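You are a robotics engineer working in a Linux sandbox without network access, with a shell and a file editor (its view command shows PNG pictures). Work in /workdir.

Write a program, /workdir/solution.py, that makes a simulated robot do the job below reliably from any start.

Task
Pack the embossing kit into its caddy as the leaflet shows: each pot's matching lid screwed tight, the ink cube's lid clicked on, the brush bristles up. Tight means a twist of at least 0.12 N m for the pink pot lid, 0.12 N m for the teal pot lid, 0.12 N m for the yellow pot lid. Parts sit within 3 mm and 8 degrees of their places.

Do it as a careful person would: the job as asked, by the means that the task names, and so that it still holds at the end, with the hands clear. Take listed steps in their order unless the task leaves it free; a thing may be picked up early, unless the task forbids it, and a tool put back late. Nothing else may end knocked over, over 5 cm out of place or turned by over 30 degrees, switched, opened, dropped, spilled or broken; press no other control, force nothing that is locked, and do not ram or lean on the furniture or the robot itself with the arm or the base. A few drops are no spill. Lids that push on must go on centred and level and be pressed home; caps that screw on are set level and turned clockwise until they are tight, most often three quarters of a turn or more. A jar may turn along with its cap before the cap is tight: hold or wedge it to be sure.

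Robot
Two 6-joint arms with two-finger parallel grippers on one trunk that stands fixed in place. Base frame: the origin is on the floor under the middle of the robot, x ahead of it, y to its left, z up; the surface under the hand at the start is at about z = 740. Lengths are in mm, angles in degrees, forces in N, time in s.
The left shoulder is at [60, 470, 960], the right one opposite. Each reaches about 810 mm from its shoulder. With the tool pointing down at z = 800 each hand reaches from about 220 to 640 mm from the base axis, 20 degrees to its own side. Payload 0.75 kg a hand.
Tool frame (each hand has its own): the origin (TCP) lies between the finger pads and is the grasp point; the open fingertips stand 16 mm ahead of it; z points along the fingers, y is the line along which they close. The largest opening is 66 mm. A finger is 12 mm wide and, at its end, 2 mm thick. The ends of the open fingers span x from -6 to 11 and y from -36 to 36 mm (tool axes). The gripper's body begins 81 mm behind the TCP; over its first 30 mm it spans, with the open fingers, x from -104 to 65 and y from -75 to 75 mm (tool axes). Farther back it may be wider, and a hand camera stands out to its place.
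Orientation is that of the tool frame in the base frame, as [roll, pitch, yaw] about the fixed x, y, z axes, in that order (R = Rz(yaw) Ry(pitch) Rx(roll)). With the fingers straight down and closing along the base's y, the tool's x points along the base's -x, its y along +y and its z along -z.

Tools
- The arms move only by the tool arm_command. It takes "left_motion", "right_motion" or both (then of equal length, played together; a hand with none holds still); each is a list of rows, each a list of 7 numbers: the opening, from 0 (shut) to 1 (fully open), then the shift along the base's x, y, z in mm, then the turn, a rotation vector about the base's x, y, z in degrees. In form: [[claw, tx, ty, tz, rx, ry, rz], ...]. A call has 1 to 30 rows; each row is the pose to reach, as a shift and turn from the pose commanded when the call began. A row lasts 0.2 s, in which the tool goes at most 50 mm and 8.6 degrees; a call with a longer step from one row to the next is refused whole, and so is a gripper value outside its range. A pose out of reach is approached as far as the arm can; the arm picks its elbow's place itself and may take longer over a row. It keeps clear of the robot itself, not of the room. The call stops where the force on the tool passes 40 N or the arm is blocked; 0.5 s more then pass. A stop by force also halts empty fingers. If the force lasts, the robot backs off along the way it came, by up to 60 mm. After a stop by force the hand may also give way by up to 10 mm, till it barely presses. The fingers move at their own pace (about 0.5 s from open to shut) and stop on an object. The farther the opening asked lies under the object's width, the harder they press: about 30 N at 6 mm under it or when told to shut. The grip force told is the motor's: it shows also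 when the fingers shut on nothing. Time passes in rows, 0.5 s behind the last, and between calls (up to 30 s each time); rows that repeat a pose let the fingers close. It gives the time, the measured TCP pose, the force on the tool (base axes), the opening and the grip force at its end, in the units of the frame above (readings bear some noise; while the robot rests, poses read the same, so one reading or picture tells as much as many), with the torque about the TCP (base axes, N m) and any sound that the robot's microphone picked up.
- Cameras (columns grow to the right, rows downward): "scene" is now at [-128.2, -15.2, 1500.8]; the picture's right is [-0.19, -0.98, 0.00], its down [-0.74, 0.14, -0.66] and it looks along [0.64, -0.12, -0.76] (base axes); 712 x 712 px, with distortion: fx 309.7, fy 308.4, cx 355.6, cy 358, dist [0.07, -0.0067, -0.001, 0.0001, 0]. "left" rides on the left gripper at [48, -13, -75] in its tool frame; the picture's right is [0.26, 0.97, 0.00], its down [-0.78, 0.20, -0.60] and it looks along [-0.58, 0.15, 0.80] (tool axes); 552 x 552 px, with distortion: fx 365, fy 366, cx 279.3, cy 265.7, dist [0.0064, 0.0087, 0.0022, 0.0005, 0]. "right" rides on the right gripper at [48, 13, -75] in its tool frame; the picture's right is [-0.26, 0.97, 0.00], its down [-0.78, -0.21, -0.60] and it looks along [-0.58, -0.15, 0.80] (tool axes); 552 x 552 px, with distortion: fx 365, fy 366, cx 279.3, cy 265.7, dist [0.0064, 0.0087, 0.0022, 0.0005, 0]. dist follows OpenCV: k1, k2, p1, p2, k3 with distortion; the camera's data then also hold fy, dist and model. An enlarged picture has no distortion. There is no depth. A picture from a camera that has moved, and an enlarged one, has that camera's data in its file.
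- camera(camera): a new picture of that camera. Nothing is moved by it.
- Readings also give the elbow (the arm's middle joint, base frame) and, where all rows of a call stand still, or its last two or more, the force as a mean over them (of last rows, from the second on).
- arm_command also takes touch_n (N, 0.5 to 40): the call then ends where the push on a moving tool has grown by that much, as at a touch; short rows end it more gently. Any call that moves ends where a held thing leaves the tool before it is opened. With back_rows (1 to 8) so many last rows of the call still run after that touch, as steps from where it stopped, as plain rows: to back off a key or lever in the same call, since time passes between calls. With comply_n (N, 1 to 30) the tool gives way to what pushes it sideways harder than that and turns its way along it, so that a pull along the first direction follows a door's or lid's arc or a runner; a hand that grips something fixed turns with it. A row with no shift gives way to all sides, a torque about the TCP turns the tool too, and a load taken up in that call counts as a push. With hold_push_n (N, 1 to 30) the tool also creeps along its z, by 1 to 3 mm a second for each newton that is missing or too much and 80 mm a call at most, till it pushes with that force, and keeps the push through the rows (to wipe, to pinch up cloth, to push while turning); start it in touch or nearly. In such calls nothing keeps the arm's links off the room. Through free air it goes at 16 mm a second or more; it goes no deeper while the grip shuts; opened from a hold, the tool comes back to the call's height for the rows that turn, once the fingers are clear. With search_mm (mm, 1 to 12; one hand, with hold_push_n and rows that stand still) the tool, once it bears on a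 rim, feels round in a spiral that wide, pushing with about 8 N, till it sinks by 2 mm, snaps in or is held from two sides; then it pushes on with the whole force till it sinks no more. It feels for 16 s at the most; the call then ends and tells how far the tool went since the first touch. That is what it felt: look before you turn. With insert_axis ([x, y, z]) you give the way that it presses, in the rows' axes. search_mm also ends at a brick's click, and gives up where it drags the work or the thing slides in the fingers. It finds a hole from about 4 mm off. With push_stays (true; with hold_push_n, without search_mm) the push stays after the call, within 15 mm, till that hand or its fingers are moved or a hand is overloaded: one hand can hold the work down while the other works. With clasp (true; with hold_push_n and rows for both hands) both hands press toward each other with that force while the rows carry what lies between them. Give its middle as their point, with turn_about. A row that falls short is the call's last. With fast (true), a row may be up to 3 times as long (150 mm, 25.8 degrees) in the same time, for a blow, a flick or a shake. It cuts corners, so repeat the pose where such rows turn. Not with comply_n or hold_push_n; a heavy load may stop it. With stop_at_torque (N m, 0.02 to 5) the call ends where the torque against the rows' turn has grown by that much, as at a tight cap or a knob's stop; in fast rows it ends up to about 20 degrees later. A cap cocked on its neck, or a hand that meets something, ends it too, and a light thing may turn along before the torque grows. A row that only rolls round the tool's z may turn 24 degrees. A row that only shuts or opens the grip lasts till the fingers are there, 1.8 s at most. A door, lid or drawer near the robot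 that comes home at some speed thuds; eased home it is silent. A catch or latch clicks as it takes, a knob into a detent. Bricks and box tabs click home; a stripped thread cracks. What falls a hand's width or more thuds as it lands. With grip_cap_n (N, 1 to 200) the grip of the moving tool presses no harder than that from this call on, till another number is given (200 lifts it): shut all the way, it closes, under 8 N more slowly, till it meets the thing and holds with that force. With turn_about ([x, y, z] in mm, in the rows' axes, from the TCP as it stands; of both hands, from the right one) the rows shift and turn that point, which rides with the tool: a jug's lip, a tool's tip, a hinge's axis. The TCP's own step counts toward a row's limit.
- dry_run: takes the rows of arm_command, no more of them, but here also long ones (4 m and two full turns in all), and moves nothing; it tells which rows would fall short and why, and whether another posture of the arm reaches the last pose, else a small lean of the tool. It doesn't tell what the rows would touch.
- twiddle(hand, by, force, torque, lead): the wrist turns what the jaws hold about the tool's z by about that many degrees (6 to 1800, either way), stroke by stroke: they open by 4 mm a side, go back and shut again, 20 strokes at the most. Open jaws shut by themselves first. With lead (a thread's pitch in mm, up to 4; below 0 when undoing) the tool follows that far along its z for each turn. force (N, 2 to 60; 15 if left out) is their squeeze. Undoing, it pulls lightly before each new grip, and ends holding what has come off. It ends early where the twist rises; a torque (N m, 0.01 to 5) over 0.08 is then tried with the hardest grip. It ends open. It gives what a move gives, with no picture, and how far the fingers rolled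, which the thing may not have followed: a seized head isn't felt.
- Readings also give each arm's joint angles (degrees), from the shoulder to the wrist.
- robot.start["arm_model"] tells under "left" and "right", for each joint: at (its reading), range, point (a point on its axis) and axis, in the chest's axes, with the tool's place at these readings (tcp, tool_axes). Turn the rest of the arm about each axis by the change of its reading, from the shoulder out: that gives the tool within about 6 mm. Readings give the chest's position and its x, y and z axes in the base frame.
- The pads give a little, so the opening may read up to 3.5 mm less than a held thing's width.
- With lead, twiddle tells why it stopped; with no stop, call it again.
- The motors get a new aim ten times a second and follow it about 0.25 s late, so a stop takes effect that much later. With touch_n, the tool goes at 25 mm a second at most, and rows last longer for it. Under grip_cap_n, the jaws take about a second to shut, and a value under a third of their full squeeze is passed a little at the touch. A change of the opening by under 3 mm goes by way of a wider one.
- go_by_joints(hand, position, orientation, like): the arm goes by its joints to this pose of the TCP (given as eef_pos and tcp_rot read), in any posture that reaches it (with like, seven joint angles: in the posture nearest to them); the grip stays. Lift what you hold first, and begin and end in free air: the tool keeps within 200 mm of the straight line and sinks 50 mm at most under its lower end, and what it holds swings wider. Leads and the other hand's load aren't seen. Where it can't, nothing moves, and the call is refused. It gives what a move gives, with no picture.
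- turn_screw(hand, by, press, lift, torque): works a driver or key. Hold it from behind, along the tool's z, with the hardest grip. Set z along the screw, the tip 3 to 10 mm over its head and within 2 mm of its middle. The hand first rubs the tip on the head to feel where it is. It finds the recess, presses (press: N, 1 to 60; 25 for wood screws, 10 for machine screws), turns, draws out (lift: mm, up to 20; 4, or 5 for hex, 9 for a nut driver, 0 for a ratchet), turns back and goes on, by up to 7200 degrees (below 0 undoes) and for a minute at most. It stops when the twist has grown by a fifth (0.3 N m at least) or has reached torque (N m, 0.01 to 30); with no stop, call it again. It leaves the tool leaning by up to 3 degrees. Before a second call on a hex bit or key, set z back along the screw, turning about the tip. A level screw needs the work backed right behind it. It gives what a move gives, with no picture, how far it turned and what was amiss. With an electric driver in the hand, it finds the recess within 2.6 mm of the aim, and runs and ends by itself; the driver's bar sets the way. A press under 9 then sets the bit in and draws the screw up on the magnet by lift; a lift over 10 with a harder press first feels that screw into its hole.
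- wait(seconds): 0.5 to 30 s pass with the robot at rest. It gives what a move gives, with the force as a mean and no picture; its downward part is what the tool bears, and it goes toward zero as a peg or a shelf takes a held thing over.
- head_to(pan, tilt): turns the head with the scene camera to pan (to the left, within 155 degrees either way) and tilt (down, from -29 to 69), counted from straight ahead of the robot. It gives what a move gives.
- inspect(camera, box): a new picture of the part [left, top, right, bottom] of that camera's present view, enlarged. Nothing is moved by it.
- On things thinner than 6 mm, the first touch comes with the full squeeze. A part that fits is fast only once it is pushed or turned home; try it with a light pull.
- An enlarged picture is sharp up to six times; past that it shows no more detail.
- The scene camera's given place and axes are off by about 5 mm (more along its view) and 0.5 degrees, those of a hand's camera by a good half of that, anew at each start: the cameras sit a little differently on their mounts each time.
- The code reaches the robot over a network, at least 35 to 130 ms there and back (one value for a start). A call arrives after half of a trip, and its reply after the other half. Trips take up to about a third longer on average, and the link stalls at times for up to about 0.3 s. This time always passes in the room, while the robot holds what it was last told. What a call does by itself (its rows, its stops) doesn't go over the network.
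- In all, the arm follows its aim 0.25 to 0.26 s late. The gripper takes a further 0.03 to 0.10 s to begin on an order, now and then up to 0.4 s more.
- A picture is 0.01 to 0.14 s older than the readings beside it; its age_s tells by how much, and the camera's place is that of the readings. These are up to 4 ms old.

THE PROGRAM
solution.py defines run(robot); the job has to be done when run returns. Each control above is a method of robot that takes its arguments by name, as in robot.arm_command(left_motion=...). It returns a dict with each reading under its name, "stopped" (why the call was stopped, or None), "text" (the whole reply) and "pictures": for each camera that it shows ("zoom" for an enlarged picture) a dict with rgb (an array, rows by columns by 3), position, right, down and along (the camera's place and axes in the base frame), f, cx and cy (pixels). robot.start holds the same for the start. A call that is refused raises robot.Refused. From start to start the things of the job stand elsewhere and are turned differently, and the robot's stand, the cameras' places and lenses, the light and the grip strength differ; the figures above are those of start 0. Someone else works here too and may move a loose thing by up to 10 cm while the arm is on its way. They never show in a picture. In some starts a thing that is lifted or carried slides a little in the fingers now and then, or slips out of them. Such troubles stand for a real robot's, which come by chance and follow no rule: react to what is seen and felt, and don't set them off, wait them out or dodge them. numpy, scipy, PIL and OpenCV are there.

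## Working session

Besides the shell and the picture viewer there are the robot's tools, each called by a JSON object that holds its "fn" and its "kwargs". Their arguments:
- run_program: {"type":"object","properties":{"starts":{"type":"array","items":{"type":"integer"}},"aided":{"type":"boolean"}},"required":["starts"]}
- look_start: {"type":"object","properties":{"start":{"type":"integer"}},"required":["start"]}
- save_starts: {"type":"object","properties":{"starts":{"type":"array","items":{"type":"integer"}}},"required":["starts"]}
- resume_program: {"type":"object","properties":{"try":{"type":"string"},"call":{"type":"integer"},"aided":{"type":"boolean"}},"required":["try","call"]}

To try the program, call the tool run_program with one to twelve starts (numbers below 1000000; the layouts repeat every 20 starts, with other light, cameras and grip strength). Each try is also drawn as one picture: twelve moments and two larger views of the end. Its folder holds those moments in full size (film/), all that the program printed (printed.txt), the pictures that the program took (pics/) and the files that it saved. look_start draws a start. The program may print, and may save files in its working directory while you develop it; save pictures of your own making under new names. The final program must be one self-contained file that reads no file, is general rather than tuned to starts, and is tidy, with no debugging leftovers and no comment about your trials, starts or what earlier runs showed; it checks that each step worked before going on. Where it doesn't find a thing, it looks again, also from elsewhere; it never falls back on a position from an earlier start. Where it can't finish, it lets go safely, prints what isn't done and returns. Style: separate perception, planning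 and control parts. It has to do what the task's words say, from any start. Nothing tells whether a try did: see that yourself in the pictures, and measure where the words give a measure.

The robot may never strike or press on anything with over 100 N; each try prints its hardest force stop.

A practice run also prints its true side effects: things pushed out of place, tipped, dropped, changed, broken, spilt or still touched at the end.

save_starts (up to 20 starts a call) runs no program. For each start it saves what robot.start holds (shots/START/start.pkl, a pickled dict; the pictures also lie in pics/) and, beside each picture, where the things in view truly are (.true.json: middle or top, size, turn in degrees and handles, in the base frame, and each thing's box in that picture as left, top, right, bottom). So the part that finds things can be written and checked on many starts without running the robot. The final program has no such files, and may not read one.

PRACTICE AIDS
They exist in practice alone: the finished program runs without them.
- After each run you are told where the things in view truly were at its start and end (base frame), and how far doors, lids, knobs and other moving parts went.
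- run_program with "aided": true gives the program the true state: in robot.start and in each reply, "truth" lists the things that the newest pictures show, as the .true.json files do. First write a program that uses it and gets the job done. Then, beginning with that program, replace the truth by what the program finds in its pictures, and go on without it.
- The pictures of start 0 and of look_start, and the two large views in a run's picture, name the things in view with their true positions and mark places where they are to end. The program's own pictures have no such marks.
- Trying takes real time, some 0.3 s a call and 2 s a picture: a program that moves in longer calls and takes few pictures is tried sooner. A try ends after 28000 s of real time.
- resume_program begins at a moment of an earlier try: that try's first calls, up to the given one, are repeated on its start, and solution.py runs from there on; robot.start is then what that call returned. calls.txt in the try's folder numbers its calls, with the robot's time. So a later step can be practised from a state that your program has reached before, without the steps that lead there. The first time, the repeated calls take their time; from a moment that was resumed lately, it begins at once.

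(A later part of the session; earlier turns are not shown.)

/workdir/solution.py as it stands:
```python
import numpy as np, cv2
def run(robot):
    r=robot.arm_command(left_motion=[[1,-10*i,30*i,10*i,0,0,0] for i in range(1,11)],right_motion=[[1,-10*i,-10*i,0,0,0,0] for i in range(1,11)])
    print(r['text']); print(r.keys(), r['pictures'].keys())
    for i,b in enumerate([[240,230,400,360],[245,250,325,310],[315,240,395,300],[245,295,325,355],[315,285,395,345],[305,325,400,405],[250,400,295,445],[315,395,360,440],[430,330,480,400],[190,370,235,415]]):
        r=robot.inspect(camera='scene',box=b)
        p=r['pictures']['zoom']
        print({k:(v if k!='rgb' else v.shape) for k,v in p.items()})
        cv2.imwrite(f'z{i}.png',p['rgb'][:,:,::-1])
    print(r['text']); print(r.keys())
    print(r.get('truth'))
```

```bash
cd /workdir; ls -R runs | head -60; head -40 runs/002_start0/printed.txt | cut -c1-400; cat runs/002_start0/calls.txt | cut -c1-200
```

```text
runs:
002_start0

runs/002_start0:
calls.txt
film
film.png
pics
printed.txt
solution.py
z0.png
z1.png
z2.png
z3.png
z4.png
z5.png
z6.png
z7.png
z8.png
z9.png

runs/002_start0/film:
00_0s.png
01_0s.png
02_0s.png
03_0s.png
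04_0s.png
05_0s.png
06_4s.png
07_4s.png
08_4s.png
09_4s.png
10_4s.png
11_4s.png

runs/002_start0/pics:
000_left.json
000_left.png
000_right.json
000_right.png
000_scene.json
000_scene.png
002_zoom.json
002_zoom.png
003_zoom.json
003_zoom.png
004_zoom.json
004_zoom.png
005_zoom.json
005_zoom.png
006_zoom.json
006_zoom.png
007_zoom.json
007_zoom.png
008_zoom.json
008_zoom.png
009_zoom.json
009_zoom.png
010_zoom.json
010_zoom.png
clock: 2.6
left_eef_pos: [253.9, 349.1, 1073.9]
left_tcp_rot: [-180.0, -0.3, 179.9]
left_ft_force: [7.1, -4.8, 4.6]
left_moment: [-0.08, -0.33, 0.01]
left_finger_gap: 66.1
left_gripper_force: 0.1
left_joint angles: [31.8, -24.4, 0.0, 111.5, 0.2, 93.3, 31.7]
left_elbow: [2.6, 506.3, 1257.7]
right_eef_pos: [292.6, -448.3, 1048.3]
right_tcp_rot: [-179.9, -0.3, -179.9]
right_ft_force: [12.2, 1.0, 3.6]
right_moment: [-0.01, -0.35, -0.05]
right_finger_gap: 66.3
right_gripper_force: 0.1
right_joint angles: [5.4, -23.5, 0.0, 115.6, -0.1, 88.3, 5.3]
right_elbow: [-7.5, -474.6, 1257.6]
left joints allow a turn about the tool's z of: [200.0, -140.0]
right joints allow a turn about the tool's z of: [170.0, -180.0]
chest position: [0.1, -0.0, 960.0]
chest axes: [[1.0, 0.0, 0.0], [0.0, 1.0, 0.0], [0.0, 0.0, 1.0]]
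head pan, tilt: [-10.9, 49.0]
dict_keys(['stopped', 'text', 'clock', 'left_eef_pos', 'left_tcp_rot', 'left_ft_force', 'left_moment', 'left_finger_gap', 'left_gripper_force', 'left_joint angles', 'left_elbow', 'right_eef_pos', 'right_tcp_rot', 'right_ft_force', 'right_moment', 'right_finger_gap', 'right_gripper_force', 'right_joint angles', 'right_elbow', "left joints allow a turn about the tool's z of", "right joints allow a t
{'position': array([-128.2,  -15.2, 1500.8]), 'right': array([-0.1898, -0.9818,  0.    ]), 'down': array([-0.7415,  0.1433, -0.6555]), 'along': array([ 0.6436, -0.1244, -0.7552]), 'f': 1388.2, 'cx': 513.2, 'cy': 635.4, 'age_s': 0.109, 'rgb': (712, 712, 3)}
{'position': array([-128.2,  -15.2, 1500.8]), 'right': array([-0.1898, -0.9818,  0.    ]), 'down': array([-0.7415,  0.1433, -0.6555]), 'along': array([ 0.6436, -0.1244, -0.7552]), 'f': 2786.9, 'cx': 984.8, 'cy': 1053.2, 'age_s': 0.099, 'rgb': (712, 712, 3)}
{'position': array([-128.2,  -15.2, 1500.8]), 'right': array([-0.1898, -0.9818,  0.    ]), 'down': array([-0.7415,  0.1433, -0.6555]), 'along': array([ 0.6436, -0.1244, -0.7552]), 'f': 2765.7, 'cx': 361.3, 'cy': 1138.1, 'age_s': 0.123, 'rgb': (712, 712, 3)}
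{'position': array([-128.2,  -15.2, 1500.8]), 'right': array([-0.1898, -0.9818,  0.    ]), 'down': array([-0.7415,  0.1433, -0.6555]), 'along': array([ 0.6436, -0.1244, -0.7552]), 'f': 2784.3, 'cx': 986.0, 'cy': 652.4, 'age_s': 0.103, 'rgb': (712, 712, 3)}
{'position': array([-128.2,  -15.2, 1500.8]), 'right': array([-0.1898, -0.9818,  0.    ]), 'down': array([-0.7415,  0.1433, -0.6555]), 'along': array([ 0.6436, -0.1244, -0.7552]), 'f': 2760.5, 'cx': 361.3, 'cy': 739.2, 'age_s': 0.093, 'rgb': (712, 712, 3)}
{'position': array([-128.2,  -15.2, 1500.8]), 'right': array([-0.1898, -0.9818,  0.    ]), 'down': array([-0.7415,  0.1433, -0.6555]), 'along': array([ 0.6436, -0.1244, -0.7552]), 'f': 2324.7, 'cx': 379.2, 'cy': 303.4, 'age_s': 0.093, 'rgb': (712, 712, 3)}
{'position': array([-128.2,  -15.2, 1500.8]), 'right': array([-0.1898, -0.9818,  0.    ]), 'down': array([-0.7415,  0.1433, -0.6555]), 'along': array([ 0.6436, -0.1244, -0.7552]), 'f': 4907.6, 'cx': 1661.8, 'cy': -662.9, 'age_s': 0.107, 'rgb': (712, 712, 3)}
{'position': array([-128.2,  -15.2, 1500.8]), 'right': array([-0.1898, -0.9818,  0.    ]), 'down': array([-0.7415,  0.1433, -0.6555]), 'along': array([ 0.6436, -0.1244, -0.7552]), 'f': 4907.6, 'cx': 642.4, 'cy': -587.4, 'age_s': 0.12, 'rgb': (712, 712, 3)}
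{'position': array([-128.2,  -15.2, 1500.8]), 'right': array([-0.1898, -0.9818,  0.    ]), 'down': array([-0.7415,  0.1433, -0.6555]), 'along': array([ 0.6436, -0.1244, -0.7552]), 'f': 3151.5, 'cx': -647.1, 'cy': 284.7, 'age_s': 0.104, 'rgb': (712, 712, 3)}
{'position': array([-128.2,  -15.2, 1500.8]), 'right': array([-0.1898, -0.9818,  0.    ]), 'down': array([-0.7415,  0.1433, -0.6555]), 'along': array([ 0.6436, -0.1244, -0.7552]), 'f': 4932.5, 'cx': 2599.1, 'cy': -189.2, 'age_s': 0.094, 'rgb': (712, 712, 3)}
15.93 times; it has an f, cx and cy of its own
dict_keys(['stopped', 'text', '15.93 times; it has an f, cx and cy of its own', 'truth', 'pictures'])
[{'name': 'kit caddy', 'centre': [472.0, -134.0, 760.0], 'size': [216.0, 130.0, 22.0], 'yaw': 99.0, 'tilt': 0, 'foot_top_z': [749.0, 771.0]}, {'name': 'pink powder pot', 'centre': [307.0, 110.0, 773.0], 'size': [40.0, 40.0, 48.0], 'yaw': -56.0, 'tilt': 0, 'foot_top_z': [749.0, 797.0]}, {'name': 'teal powder pot', 'centre': [303.0, -217.0, 773.0], 'size': [40.0, 40.0, 48.0], 'yaw': -38.0, 'tilt': 0
1 2.6 s arm_command
2 2.6 s inspect
3 2.7 s inspect
4 2.8 s inspect
5 2.9 s inspect
6 3.0 s inspect
7 3.1 s inspect
8 3.2 s inspect
9 3.2 s inspect
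10 3.5 s inspect
11 3.6 s inspect
```

```bash
cd /workdir; cat > mont.py <<'E'
import sys,cv2,numpy as np
# usage: mont.py out cols size files...
out,cols,size=sys.argv[1],int(sys.argv[2]),int(sys.argv[3])
ims=[]
for f in sys.argv[4:]:
    im=cv2.imread(f)
    s=size/max(im.shape[:2]); im=cv2.resize(im,None,fx=s,fy=s,interpolation=cv2.INTER_AREA if s<1 else cv2.INTER_CUBIC)
    c=np.zeros((size,size,3),np.uint8); c[:im.shape[0],:im.shape[1]]=im[:size,:size]
    cv2.putText(c,f.split('/')[-1][:-4],(3,14),0,0.5,(0,0,255),1)
    ims.append(c)
while len(ims)%cols: ims.append(ims[0]*0)
cv2.imwrite(out,np.vstack([np.hstack(ims[i:i+cols]) for i in range(0,len(ims),cols)]))
E
cd runs/002_start0; python3 ../../mont.py ../../v/a.png 2 712 z1.png z2.png z3.png z4.png;  python3 ../../mont.py ../../v/b.png 3 520 z0.png z5.png z6.png z7.png z8.png z9.png
```

```text
(no output)
```

View /workdir/v/a.png

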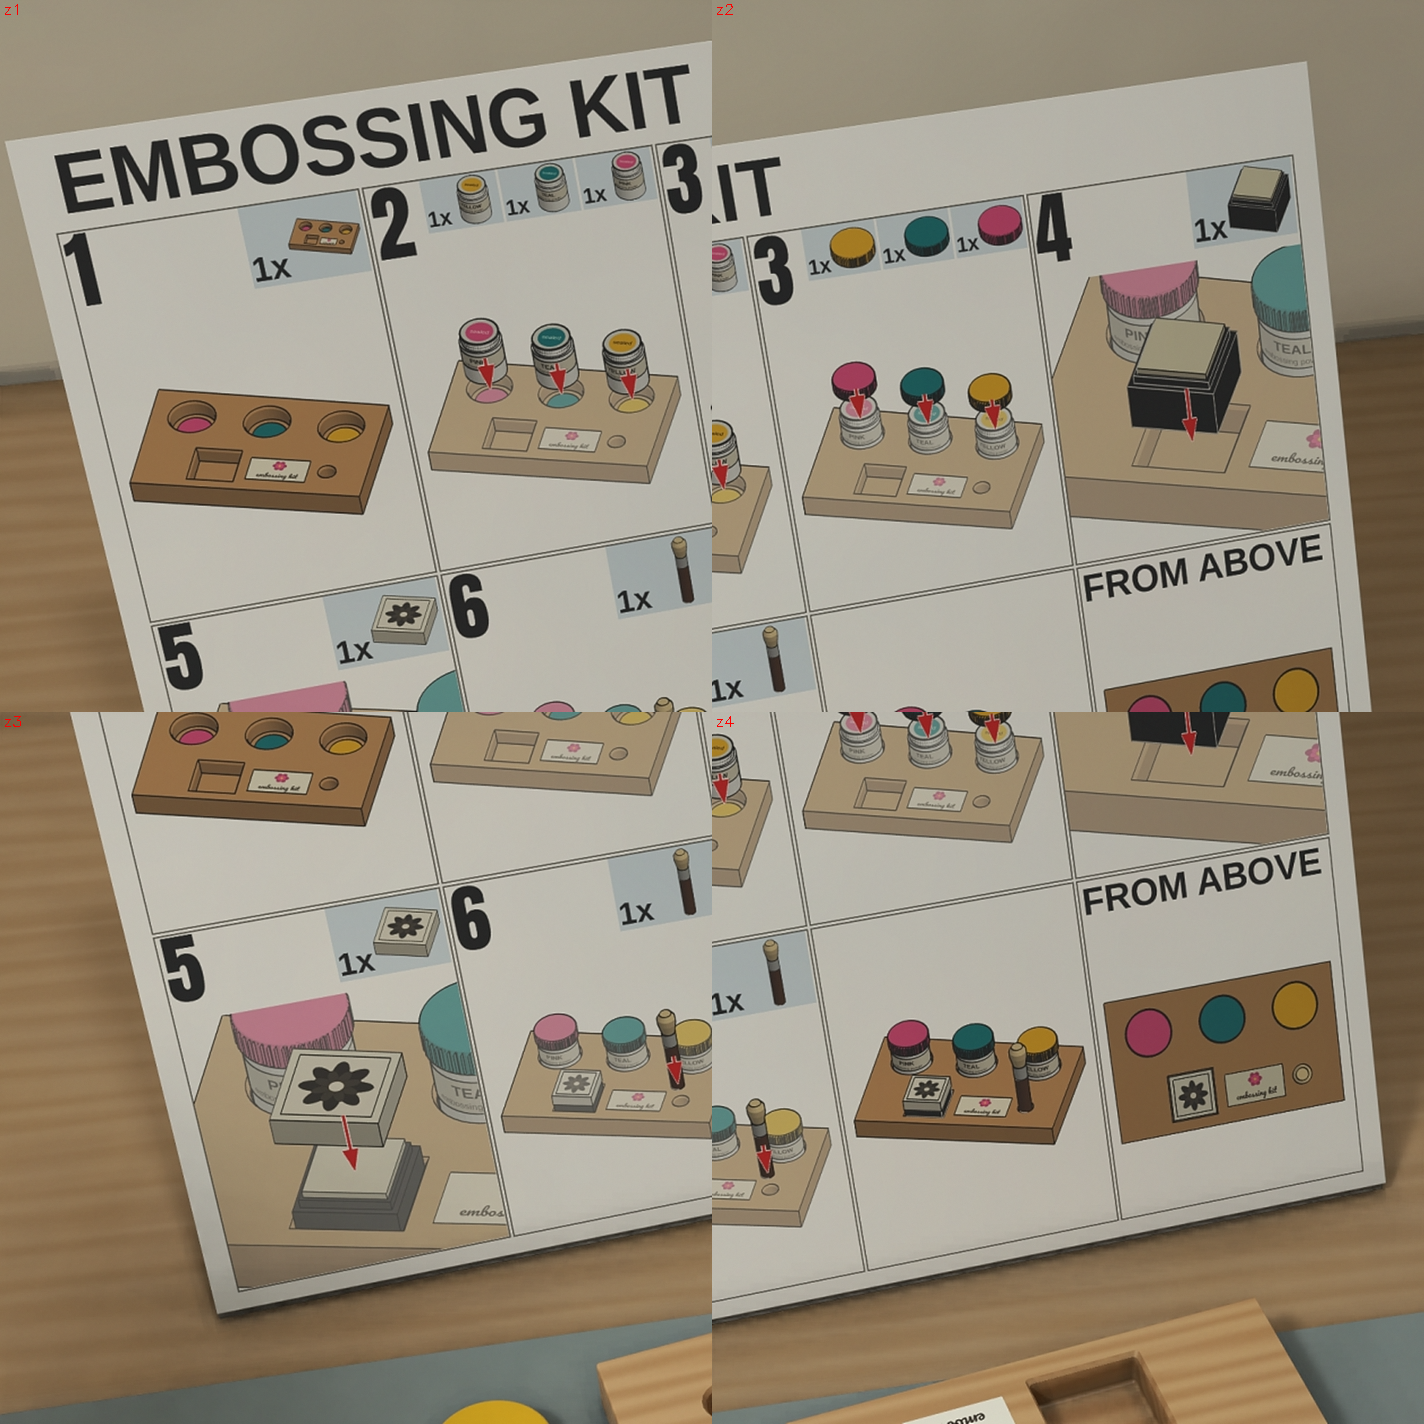

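View /workdir/v/b.png

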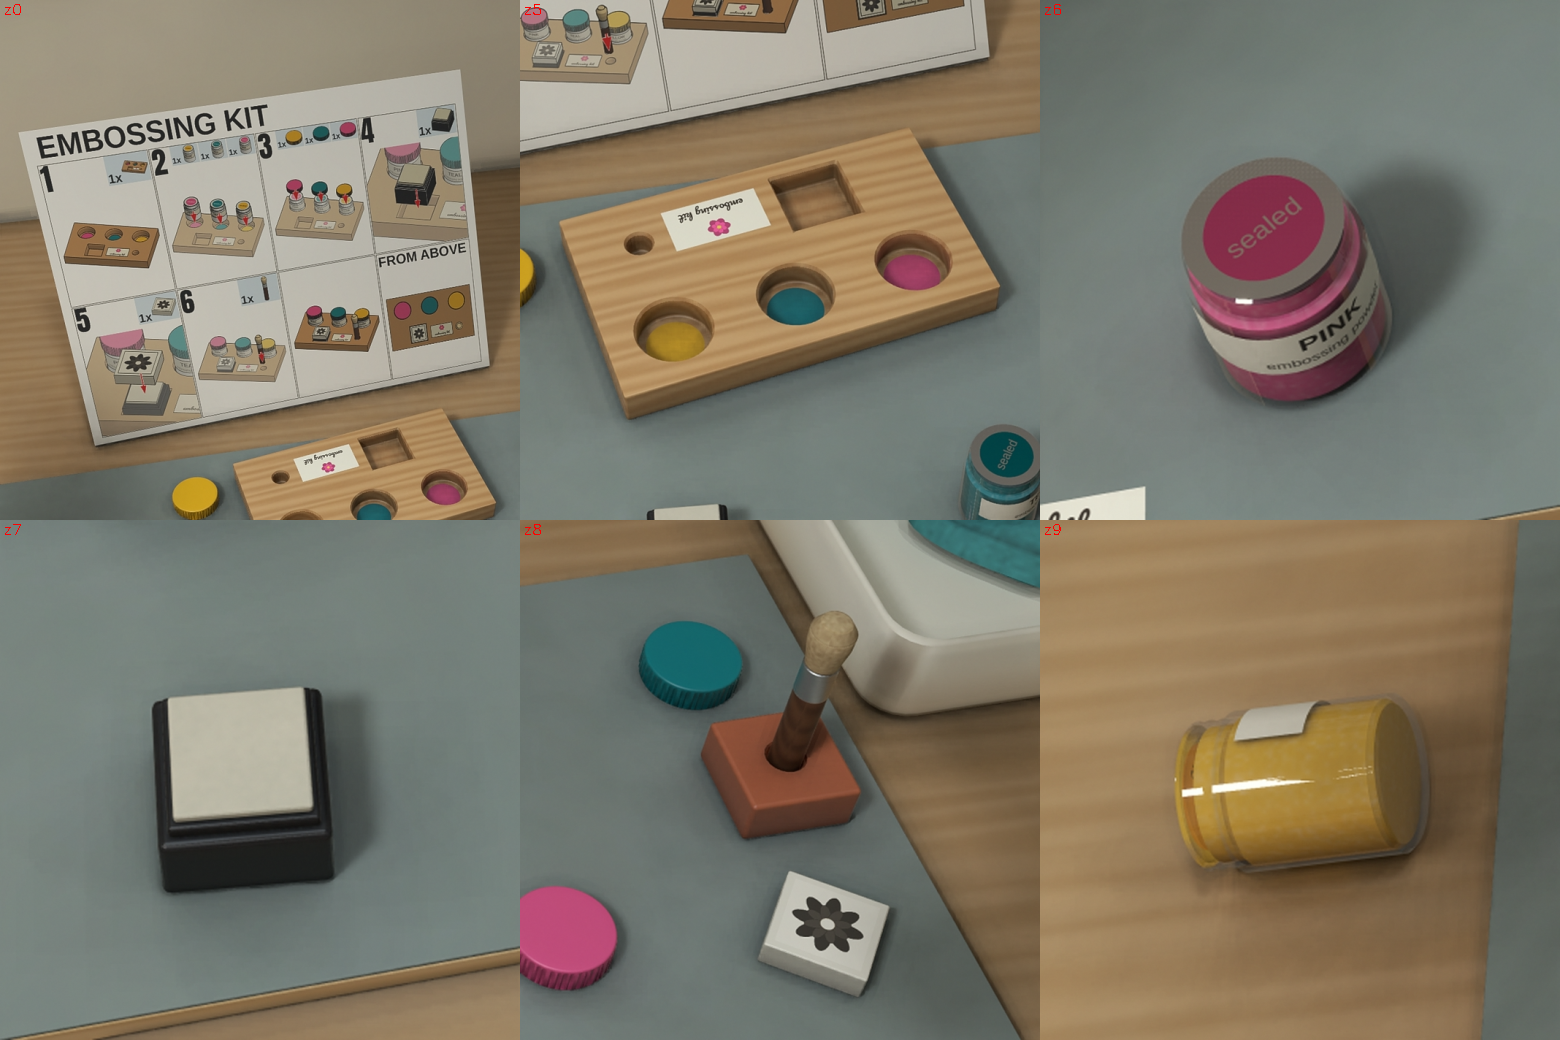

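View /workdir/runs/002_start0/film.png

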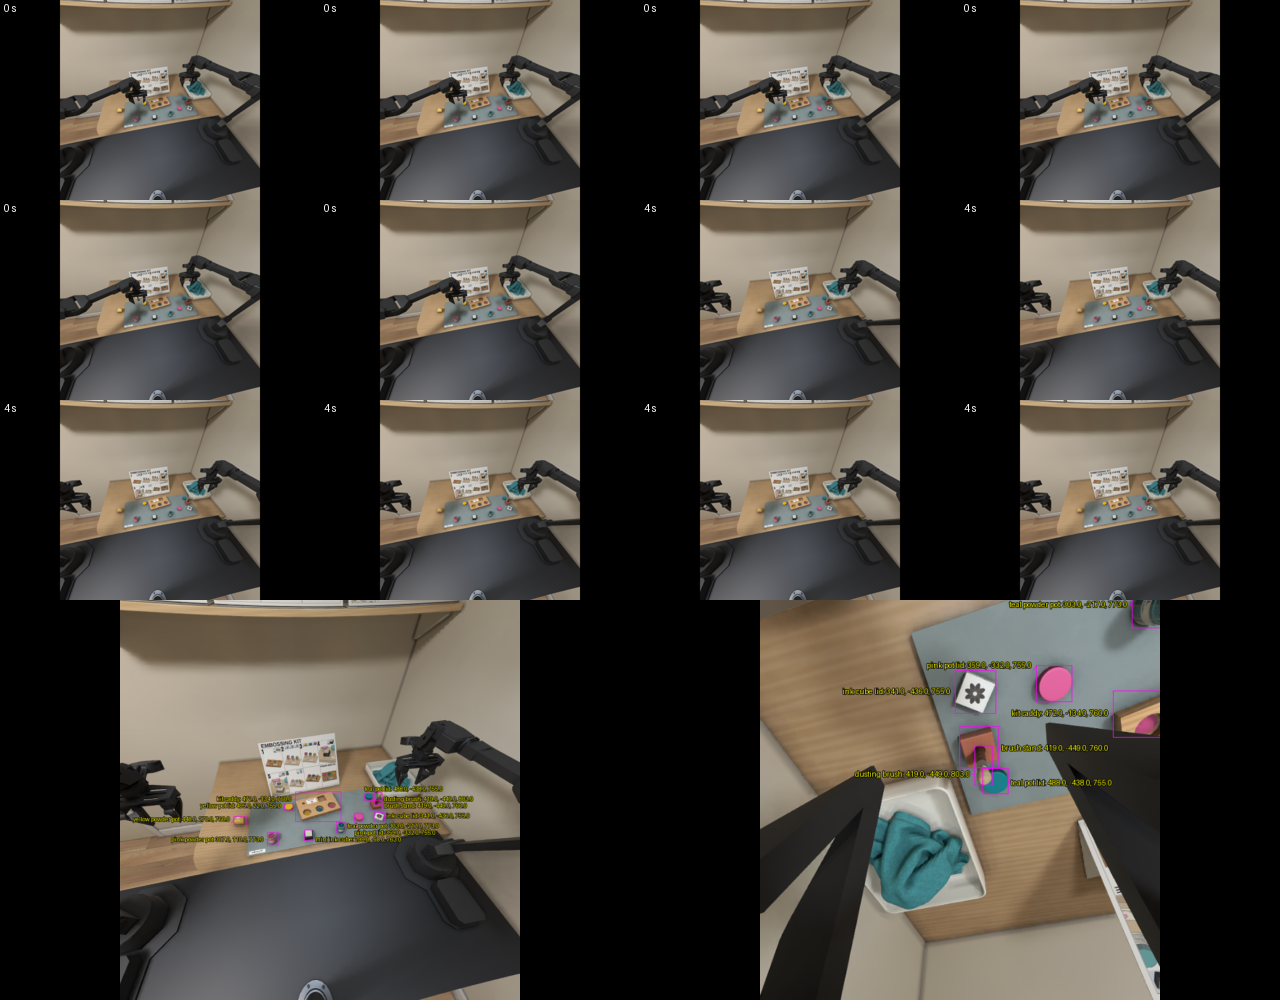

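```bash
cd /workdir; cat runs/002_start0/pics/007_zoom.json; cat > rect.py <<'E'
import cv2,json,numpy as np
im=cv2.imread('runs/002_start0/z5.png'); c=json.load(open('runs/002_start0/pics/007_zoom.json'))
R=np.array([c['right'],c['down'],c['along']]); p=np.array(c['position'])
S=5
xs=np.arange(-130,130,1/S); ys=np.arange(85,-85,-1/S)
X,Y=np.meshgrid(xs,ys); a=np.radians(99)
W=np.stack([472+X*np.cos(a)-Y*np.sin(a),-134+X*np.sin(a)+Y*np.cos(a),X*0+771],-1)
C=(W-p)@R.T
u=C[...,0]/C[...,2]*c['f']+c['cx']; v=C[...,1]/C[...,2]*c['f']+c['cy']
o=cv2.remap(im,u.astype('f4'),v.astype('f4'),cv2.INTER_CUBIC)
for x in range(-120,130,20):
    cv2.line(o,((x+130)*S,0),((x+130)*S,12),(0,0,255),1); cv2.putText(o,str(x),((x+130)*S-10,25),0,0.4,(0,0,255))
for y in range(-80,85,20):
    cv2.line(o,(0,(85-y)*S),(12,(85-y)*S),(0,0,255),1); cv2.putText(o,str(y),(14,(85-y)*S+4),0,0.4,(0,0,255))
cv2.imwrite('v/a.png',o)
E
python3 rect.py
```

```text
{"position": [-128.2, -15.2, 1500.8], "right": [-0.1898, -0.9818, 0.0], "down": [-0.7415, 0.1433, -0.6555], "along": [0.6436, -0.1244, -0.7552], "f": 2324.7, "cx": 379.2, "cy": 303.4, "age_s": 0.093}
```

View /workdir/v/a.png

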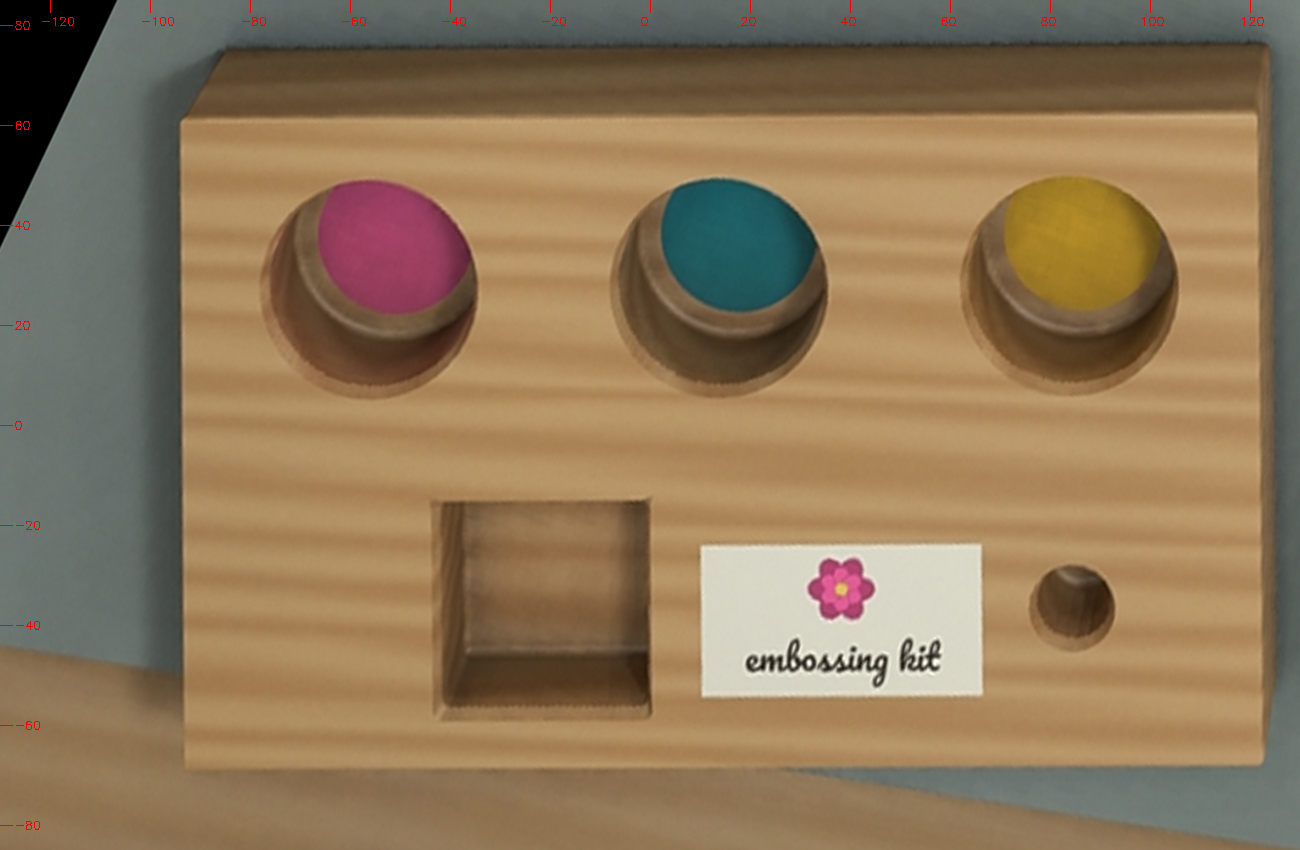

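```bash
cd /workdir; cat > xlib.py <<'E'
import numpy as np, cv2, pickle, time
from scipy.spatial.transform import Rotation as Rot
np.set_printoptions(precision=2,suppress=True,linewidth=200)
DOWN=np.diag([-1.,1,-1])
def rz(d): return Rot.from_euler('z',d,degrees=True).as_matrix()
def ry(d): return Rot.from_euler('y',d,degrees=True).as_matrix()
def rx(d): return Rot.from_euler('x',d,degrees=True).as_matrix()
def ori(yaw,tilt=0): return rz(yaw)@ry(-tilt)@DOWN
class X:
    def __init__(s,robot):
        s.r=robot; s.last=robot.start; s.g={'left':1,'right':1}; s.log=[]
        s.cmd={h:s.pose(h) for h in s.g}
    def pose(s,h):
        return np.array(s.last[h+'_eef_pos']),Rot.from_euler('xyz',s.last[h+'_tcp_rot'],degrees=True).as_matrix()
    def q(s,h): return np.delete(np.array(s.last[h+'_joint angles']),2)
    def raw(s,h,rows,**k):
        s.last=s.r.arm_command(**{h+'_motion':[[float(v) for v in r] for r in rows]},**k)
        p,R=s.cmd[h]; s.cmd[h]=(p+np.array(rows[-1][1:4]),Rot.from_rotvec(rows[-1][4:7],degrees=True).as_matrix()@R)
        if s.last['stopped']: print('STOP',s.last['stopped'])
        return s.last
    def rel(s,h,d,w=(0,0,0),step=40,g=None,hold=0,**k):
        if g is not None: s.g[h]=g
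        d=np.array(d,float);w=np.array(w,float)
        n=int(max(1,np.ceil(np.linalg.norm(d)/step),np.ceil(np.linalg.norm(w)/8)))
        return s.raw(h,[[s.g[h],*(d*min(i,n)/n),*(w*min(i,n)/n)] for i in range(1,n+1+hold)],**k)
    def to(s,h,p,R,meas=False,**k):
        p0,R0=s.pose(h) if meas else s.cmd[h]
        return s.rel(h,np.array(p)-p0,Rot.from_matrix(R@R0.T).as_rotvec(degrees=True),**k)
    def show(s,h,t=''):
        p,R=s.pose(h); pc,Rc=s.cmd[h]
        print(t,'t',s.last['clock'],'p',p,'e',p-pc,Rot.from_matrix(R@Rc.T).as_rotvec(degrees=True),'q',s.q(h),'F',s.last[h+'_ft_force'],s.last[h+'_moment'],'gap',s.last[h+'_finger_gap'],s.last[h+'_gripper_force'])
    def pic(s,c,name,box=None):
        r=s.r.camera(camera=c) if box is None else s.r.inspect(camera=c,box=box)
        p=r['pictures'][c if box is None else 'zoom']
        cv2.imwrite(name+'.png',p['rgb'][:,:,::-1])
        s.log.append(dict(name=name,cam={k:v for k,v in p.items() if k!='rgb'},read={k:v for k,v in s.last.items() if k not in('pictures',)},truth=r.get('truth'),cmd=dict(s.cmd)))
        pickle.dump(s.log,open('log.pkl','wb'))
        return r
def tr(r,name):
    for t in r.get('truth') or []:
        if t['name']==name: return t
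E
cat xlib.py > solution.py; cat >> solution.py <<'E'
def run(robot):
    x=X(robot); h='right'
    t=time.time()
    x.to('left',[250,350,1050],ori(0))
    print(x.last['pictures'].keys(),time.time()-t)
    x.to(h,[440,-140,900],ori(40)); x.show(h)
    x.last=robot.wait(seconds=2); x.show(h,'wait')
    print(x.last['text'])
    for ax in range(3):
        for sg in (1,-1):
            for i in range(8):
                d=np.zeros(3); d[ax]=2*sg
                x.rel(h,d); x.show(h,f'{ax}{sg:+d}')
    print(time.time()-t)
    k=0
    for p,yaw,tilt in [([440,-140,900],40,0),([440,-140,850],40,0),([440,-140,820],40,0),([440,-140,850],130,0),([440,-140,850],-50,0),([440,-140,850],-120,0),([440,-140,850],40,25),([500,-100,850],40,25),([420,-200,850],40,0),([440,-140,850],40,0)]:
        x.to(h,p,ori(yaw,tilt)); x.show(h); r=x.pic(h,f'c{k}'); k+=1
    print(r['text'],r.keys())
    x.pic(h,'z0',[140,140,420,420])
    x.pic('scene','z1',[290,240,450,400])
    print(time.time()-t)
E
```

```text
(no output)
```

{"fn": "run_program", "kwargs": {"starts": [0], "aided": true}}

```text
start 0: the program ran to its end; ended at 65 s after 73 calls; force stops 0; side effects: none; picture: runs/003_start0/film.png
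truly, at the start (base frame, mm): kit caddy middle [472.0, -134.0, 760.0], turned 99.0 degrees; pink powder pot middle [307.0, 110.0, 773.0], turned -56.0 degrees; teal powder pot middle [303.0, -217.0, 773.0], turned -38.0 degrees; yellow powder pot middle [448.0, 270.0, 760.0], turned 178.0 degrees; mini ink cube middle [299.0, -58.0, 763.0], turned -96.0 degrees; dusting brush middle [419.0, -449.0, 803.0], turned 90.0 degrees; pink pot lid middle [359.0, -332.0, 755.0], turned 106.0 degrees; teal pot lid middle [488.0, -438.0, 755.0], turned 179.0 degrees; yellow pot lid middle [495.0, 22.0, 755.0], turned -12.0 degrees; ink cube lid middle [341.0, -436.0, 755.0], turned 53.0 degrees; embossing kit project board middle [404.0, -134.0, 744.0], turned -90.0 degrees; brush stand middle [419.0, -449.0, 760.0], turned -90.0 degrees; embossing kit leaflet middle [704.0, -85.0, 873.0], turned -85.0 degrees; teal t-shirt middle [609.0, -628.0, 776.0], its own corners (two of the hem, then the upper outer ends) [[605.0, -549.0, 745.0], [613.0, -621.0, 745.0], [511.0, -677.0, 745.0], [686.0, -573.0, 745.0]], the middle of its top edge [586.0, -712.0, 749.0], 20% lying open
truly, at the end (base frame, mm): kit caddy middle [472.0, -134.0, 760.0], turned 99.0 degrees; pink powder pot middle [307.0, 110.0, 773.0], turned -56.0 degrees; teal powder pot middle [303.0, -217.0, 773.0], turned -38.0 degrees; yellow powder pot middle [448.0, 270.0, 760.0], turned 178.0 degrees; mini ink cube middle [299.0, -58.0, 763.0], turned -96.0 degrees; dusting brush middle [419.0, -449.0, 803.0], turned 90.0 degrees; pink pot lid middle [359.0, -332.0, 755.0], turned 106.0 degrees; teal pot lid middle [488.0, -438.0, 755.0], turned 179.0 degrees; yellow pot lid middle [495.0, 22.0, 755.0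], turned -12.0 degrees; ink cube lid middle [341.0, -436.0, 755.0], turned 53.0 degrees; embossing kit project board middle [404.0, -134.0, 744.0], turned -90.0 degrees; embossing kit leaflet middle [704.0, -85.0, 873.0], turned -85.0 degrees; brush stand middle [419.0, -449.0, 760.0], turned -90.0 degrees
-15.1] [-0.85  1.64 -0.11] q [40.8 34.2 71.7  0.5 76.   0.7] F [8.1, 8.0, -1.4] [-0.2, 0.29, 0.02] gap 66.3 0.1
2-1 t 41.1 p [ 437.6 -141.7  891.5] e [ -2.4  -1.7 -14.5] [-0.72  1.48 -0.11] q [40.8 34.2 72.   0.5 75.5  0.7] F [11.6, 11.2, 0.0] [-0.21, 0.32, -0.05] gap 66.3 0.0
2-1 t 41.9 p [ 437.8 -141.5  891.2] e [ -2.2  -1.5 -12.8] [-0.66  1.41 -0.11] q [40.8 34.2 72.1  0.5 75.3  0.7] F [13.2, 11.8, 0.4] [-0.24, 0.32, -0.04] gap 66.3 0.0
2-1 t 42.7 p [ 438.3 -141.3  890.8] e [ -1.7  -1.3 -11.2] [-0.53  1.25 -0.1 ] q [40.8 34.1 72.2  0.5 74.9  0.7] F [11.8, 11.1, 1.0] [-0.21, 0.3, -0.05] gap 66.3 0.0
2-1 t 43.4 p [ 437.8 -141.6  889. ] e [ -2.2  -1.6 -11. ] [-0.46  1.18 -0.1 ] q [40.8 34.1 72.6  0.5 74.6  0.7] F [11.3, 10.4, 1.3] [-0.2, 0.29, -0.04] gap 66.3 0.0
26.891708612442017
 t 44.2 p [ 437.7 -141.8  888.9] e [ -2.3  -1.8 -11.1] [-0.53  1.25 -0.1 ] q [40.8 34.1 72.6  0.5 74.6  0.7] F [11.1, 8.5, 0.9] [-0.17, 0.28, -0.03] gap 66.3 0.0
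 t 45.2 p [ 440.5 -139.3  854.4] e [0.5 0.7 4.4] [ 0.7  -0.06 -0.2 ] q [40.8 36.1 76.1  0.5 67.3  0.7] F [2.7, 2.7, 5.4] [-0.16, 0.24, -0.06] gap 66.3 0.1
 t 46.0 p [ 439.9 -140.1  824.5] e [-0.1 -0.1  4.5] [ 0.63 -0.13 -0.1 ] q [40.8 38.4 78.1  0.5 63.   0.6] F [2.9, 2.9, 4.9] [-0.2, 0.26, -0.05] gap 66.3 0.1
 t 49.1 p [ 433.8 -143.6  833.9] e [ -6.2  -3.6 -16.1] [-1.1   2.73 -0.28] q [ 40.7  38.4  76.1   1.   68.2 -89.4] F [-5.7, -3.8, -4.9] [0.27, -0.25, -0.05] gap 66.3 0.0
 t 54.3 p [ 434.7 -145.1  832.5] e [ -5.3  -5.1 -17.5] [-2.3   1.33  0.38] q [41.3 38.3 76.7 -0.9 67.5 91.2] F [-5.0, -4.0, -6.1] [0.17, -0.3, 0.06] gap 66.3 0.1
 t 56.8 p [ 435.1 -143.1  839.3] e [ -4.9  -3.1 -10.7] [-2.4   1.84  0.39] q [ 41.3  38.2  75.3  -0.7  69.3 161.1] F [1.4, 1.5, -1.3] [-0.25, 0.21, 0.07] gap 66.3 0.1
 t 61.6 p [ 435.7 -142.   834.1] e [ -4.3  -2.  -15.9] [-0.81  1.54  0.06] q [ 41.2  25.9 102.4  -0.2  28.4   1.2] F [11.6, 11.3, -5.4] [-0.25, 0.23, 0.04] gap 66.3 0.1
 t 62.6 p [ 495.6 -103.   846.3] e [-4.4 -3.  -3.7] [0.35 0.29 0.21] q [39.9 35.2 83.3  0.9 36.4 -0.8] F [-12.2, -10.1, 1.7] [0.16, -0.18, -0.01] gap 66.3 0.0
 t 64.1 p [ 420.2 -200.9  834.8] e [  0.2  -0.9 -15.2] [-0.32  1.16 -0.  ] q [36.6 29.3 92.5  0.5 59.4 -3.8] F [12.0, 10.1, -4.8] [0.23, -0.2, -0.08] gap 66.3 0.1
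 t 65.1 p [ 438.5 -145.6  850.5] e [-1.5 -5.6  0.5] [0.37 0.18 0.1 ] q [40.5 35.6 77.8  0.4 66.6  0.2] F [-11.9, -10.6, -0.5] [0.2, -0.16, -0.02] gap 66.3 0.1
taken dict_keys(['stopped', 'text', 'taken', 'truth', 'pictures'])
52.4820511341095
```

```bash
cd /workdir/runs/003_start0; head -3 printed.txt; sed -n 26,74p printed.txt | cut -d' ' -f1,5- | sed 's/gap.*//' | tr -s ' ' | awk 'NR%2==0'; grep -i mean printed.txt; python3 ../../mont.py ../../v/a.png 4 400 c?.png z0.png z1.png
```

```text
dict_keys([]) 1.3847377300262451
 t 4.3 p [ 437.4 -145.2  901.4] e [-2.6 -5.2  1.4] [ 0.18  0.41 -0.5 ] q [40.5 32.2 73.5  0.4 74.6  0.8] F [-12.1, -10.2, -2.3] [0.01, -0.12, 0.0] gap 66.3 0.1
wait t 6.9 p [ 438.5 -144.   900.5] e [-1.5 -4.   0.5] [ 0.18  0.41 -0.3 ] q [40.6 32.5 73.2  0.4 74.6  0.7] F [-10.6, -9.2, -0.1] [-0.06, -0.07, -0.01] gap 66.3 0.1
0+1 [ 440.8 -141.8 900.2] e [-3.2 -1.8 0.2] [0.31 0.26 0. ] q [40.6 33. 72.2 0.4 74.8 0.5] F [-14.5, -11.2, -2.9] [0.13, -0.32, -0.02] 
0+1 [ 444.1 -141.8 899.6] e [-3.9 -1.8 -0.4] [0.31 0.26 0. ] q [40.4 33.6 71.4 0.4 75.1 0.2] F [-15.4, -11.5, -2.0] [0.18, -0.31, -0.07] 
0+1 [ 449. -140.7 899.1] e [-3. -0.7 -0.9] [0.31 0.26 0. ] q [40.1 34.6 69.8 0.5 75.7 0. ] F [-15.1, -12.1, -1.7] [0.18, -0.29, -0.04] 
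0+1 [ 452.4 -141.8 898.2] e [-3.6 -1.8 -1.8] [ 0.24 0.33 -0. ] q [39.7 35. 69.2 0.5 75.9 -0.4] F [-15.5, -11.3, -1.7] [0.17, -0.31, 0.0] 
0-1 [ 452.4 -141.7 898.3] e [ 0.4 -1.7 -1.7] [ 0.24 0.33 -0. ] q [39.7 35.1 69. 0.5 76. -0.4] F [5.9, 5.2, 4.2] [-0.17, 0.08, 0.02] 
0-1 [ 448.7 -141.7 893.8] e [ 0.7 -1.7 -6.2] [-0. 0.78 -0. ] q [40. 35.1 69.9 0.5 75.7 -0.1] F [9.6, 6.9, 2.9] [-0.28, 0.22, 0.06] 
0-1 [ 443.7 -142.7 887.9] e [ -0.3 -2.7 -12.1] [-0.53 1.25 -0. ] q [40.3 35.1 71.2 0.5 75.1 0.2] F [13.0, 10.1, 0.4] [-0.27, 0.21, 0.06] 
0-1 [ 439.2 -143.3 882.8] e [ -0.8 -3.3 -17.2] [-0.91 1.71 -0.01] q [40.6 35. 72.3 0.5 74.7 0.4] F [16.4, 12.8, -0.4] [-0.26, 0.2, 0.02] 
1+1 [ 438.2 -141. 884.1] e [ -1.8 -5. -15.9] [-0.85 1.64 -0.01] q [40.8 35. 72.1 0.5 74.8 0.7] F [-4.9, -4.3, -6.0] [0.2, -0.26, 0.07] 
1+1 [ 437.9 -137.2 887.3] e [ -2.1 -5.2 -12.7] [-0.59 1.33 -0. ] q [41.2 35. 71.5 0.5 75. 1. ] F [-6.3, -6.3, -5.0] [0.19, -0.24, 0.04] 
1+1 [ 438.9 -132.5 893.5] e [-1.1 -4.5 -6.5] [-0.13 0.93 -0. ] q [41.5 35. 70.2 0.5 75.6 1.4] F [-9.9, -8.9, -3.9] [0.17, -0.29, 0.03] 
1+1 [ 438.9 -128. 897.4] e [-1.1 -4. -2.6] [ 0.25 0.47 -0. ] q [41.9 35. 69.4 0.5 75.9 1.8] F [-13.1, -12.6, -3.1] [0.22, -0.24, 0.0] 
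1-1 [ 438.9 -128. 897.4] e [-1.1 0. -2.6] [ 0.25 0.47 -0. ] q [41.9 35. 69.4 0.5 75.9 1.8] F [0.9, 2.0, 3.0] [-0.11, 0.06, 0.0] 
1-1 [ 437.2 -130.8 893. ] e [-2.8 1.2 -7. ] [-0.13 0.93 -0. ] q [41.8 35. 70.3 0.5 75.6 1.6] F [9.1, 9.1, 2.5] [-0.25, 0.29, -0.04] 
1-1 [ 436.9 -136.3 887.7] e [ -3.1 -0.3 -12.3] [-0.59 1.33 -0. ] q [41.3 35. 71.4 0.5 75.1 1.2] F [12.0, 12.5, 0.3] [-0.23, 0.22, 0.01] 
1-1 [ 437.5 -139.2 885.1] e [ -2.5 0.8 -14.9] [-0.79 1.56 -0.01] q [41. 34.9 72. 0.5 74.8 0.9] F [12.7, 12.4, 0.0] [-0.24, 0.2, -0.05] 
2+1 [ 438.2 -140.8 885. ] e [ -1.8 -0.8 -19. ] [-0.77 1.7 -0.11] q [40.9 34.9 72. 0.5 74.9 0.8] F [7.9, 7.7, -4.2] [0.2, -0.28, -0.05] 
2+1 [ 436.5 -142.2 886.2] e [ -3.5 -2.2 -21.8] [-1.17 2.02 -0.11] q [40.9 34.8 72. 0.5 75.6 0.7] F [2.1, 3.3, -6.4] [0.21, -0.3, -0.01] 
2+1 [ 436.1 -142.6 888.6] e [ -3.9 -2.6 -23.4] [-1.17 2.02 -0.11] q [40.9 34.6 71.9 0.5 75.9 0.7] F [1.9, 2.6, -6.9] [0.25, -0.23, -0.03] 
2+1 [ 435.7 -142.9 892. ] e [ -4.3 -2.9 -24. ] [-1.3 2.17 -0.11] q [40.9 34.3 71.6 0.5 76.5 0.7] F [-0.9, -0.9, -8.1] [0.29, -0.22, -0.03] 
2-1 [ 436.2 -142.5 893. ] e [ -3.8 -2.5 -19. ] [-1.17 2.02 -0.11] q [40.8 34.2 71.6 0.5 76.5 0.7] F [7.4, 7.5, -3.8] [-0.18, 0.32, -0.06] 
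2-1 [ 437.2 -141.9 892.9] e [ -2.8 -1.9 -15.1] [-0.85 1.64 -0.11] q [40.8 34.2 71.7 0.5 76. 0.7] F [8.1, 8.0, -1.4] [-0.2, 0.29, 0.02] 
2-1 [ 437.8 -141.5 891.2] e [ -2.2 -1.5 -12.8] [-0.66 1.41 -0.11] q [40.8 34.2 72.1 0.5 75.3 0.7] F [13.2, 11.8, 0.4] [-0.24, 0.32, -0.04] 
2-1 [ 437.8 -141.6 889. ] e [ -2.2 -1.6 -11. ] [-0.46 1.18 -0.1 ] q [40.8 34.1 72.6 0.5 74.6 0.7] F [11.3, 10.4, 1.3] [-0.2, 0.29, -0.04] 
left_mean force: [7.05, -4.96, 3.12]
right_mean force: [-11.38, -10.14, -0.67]
```

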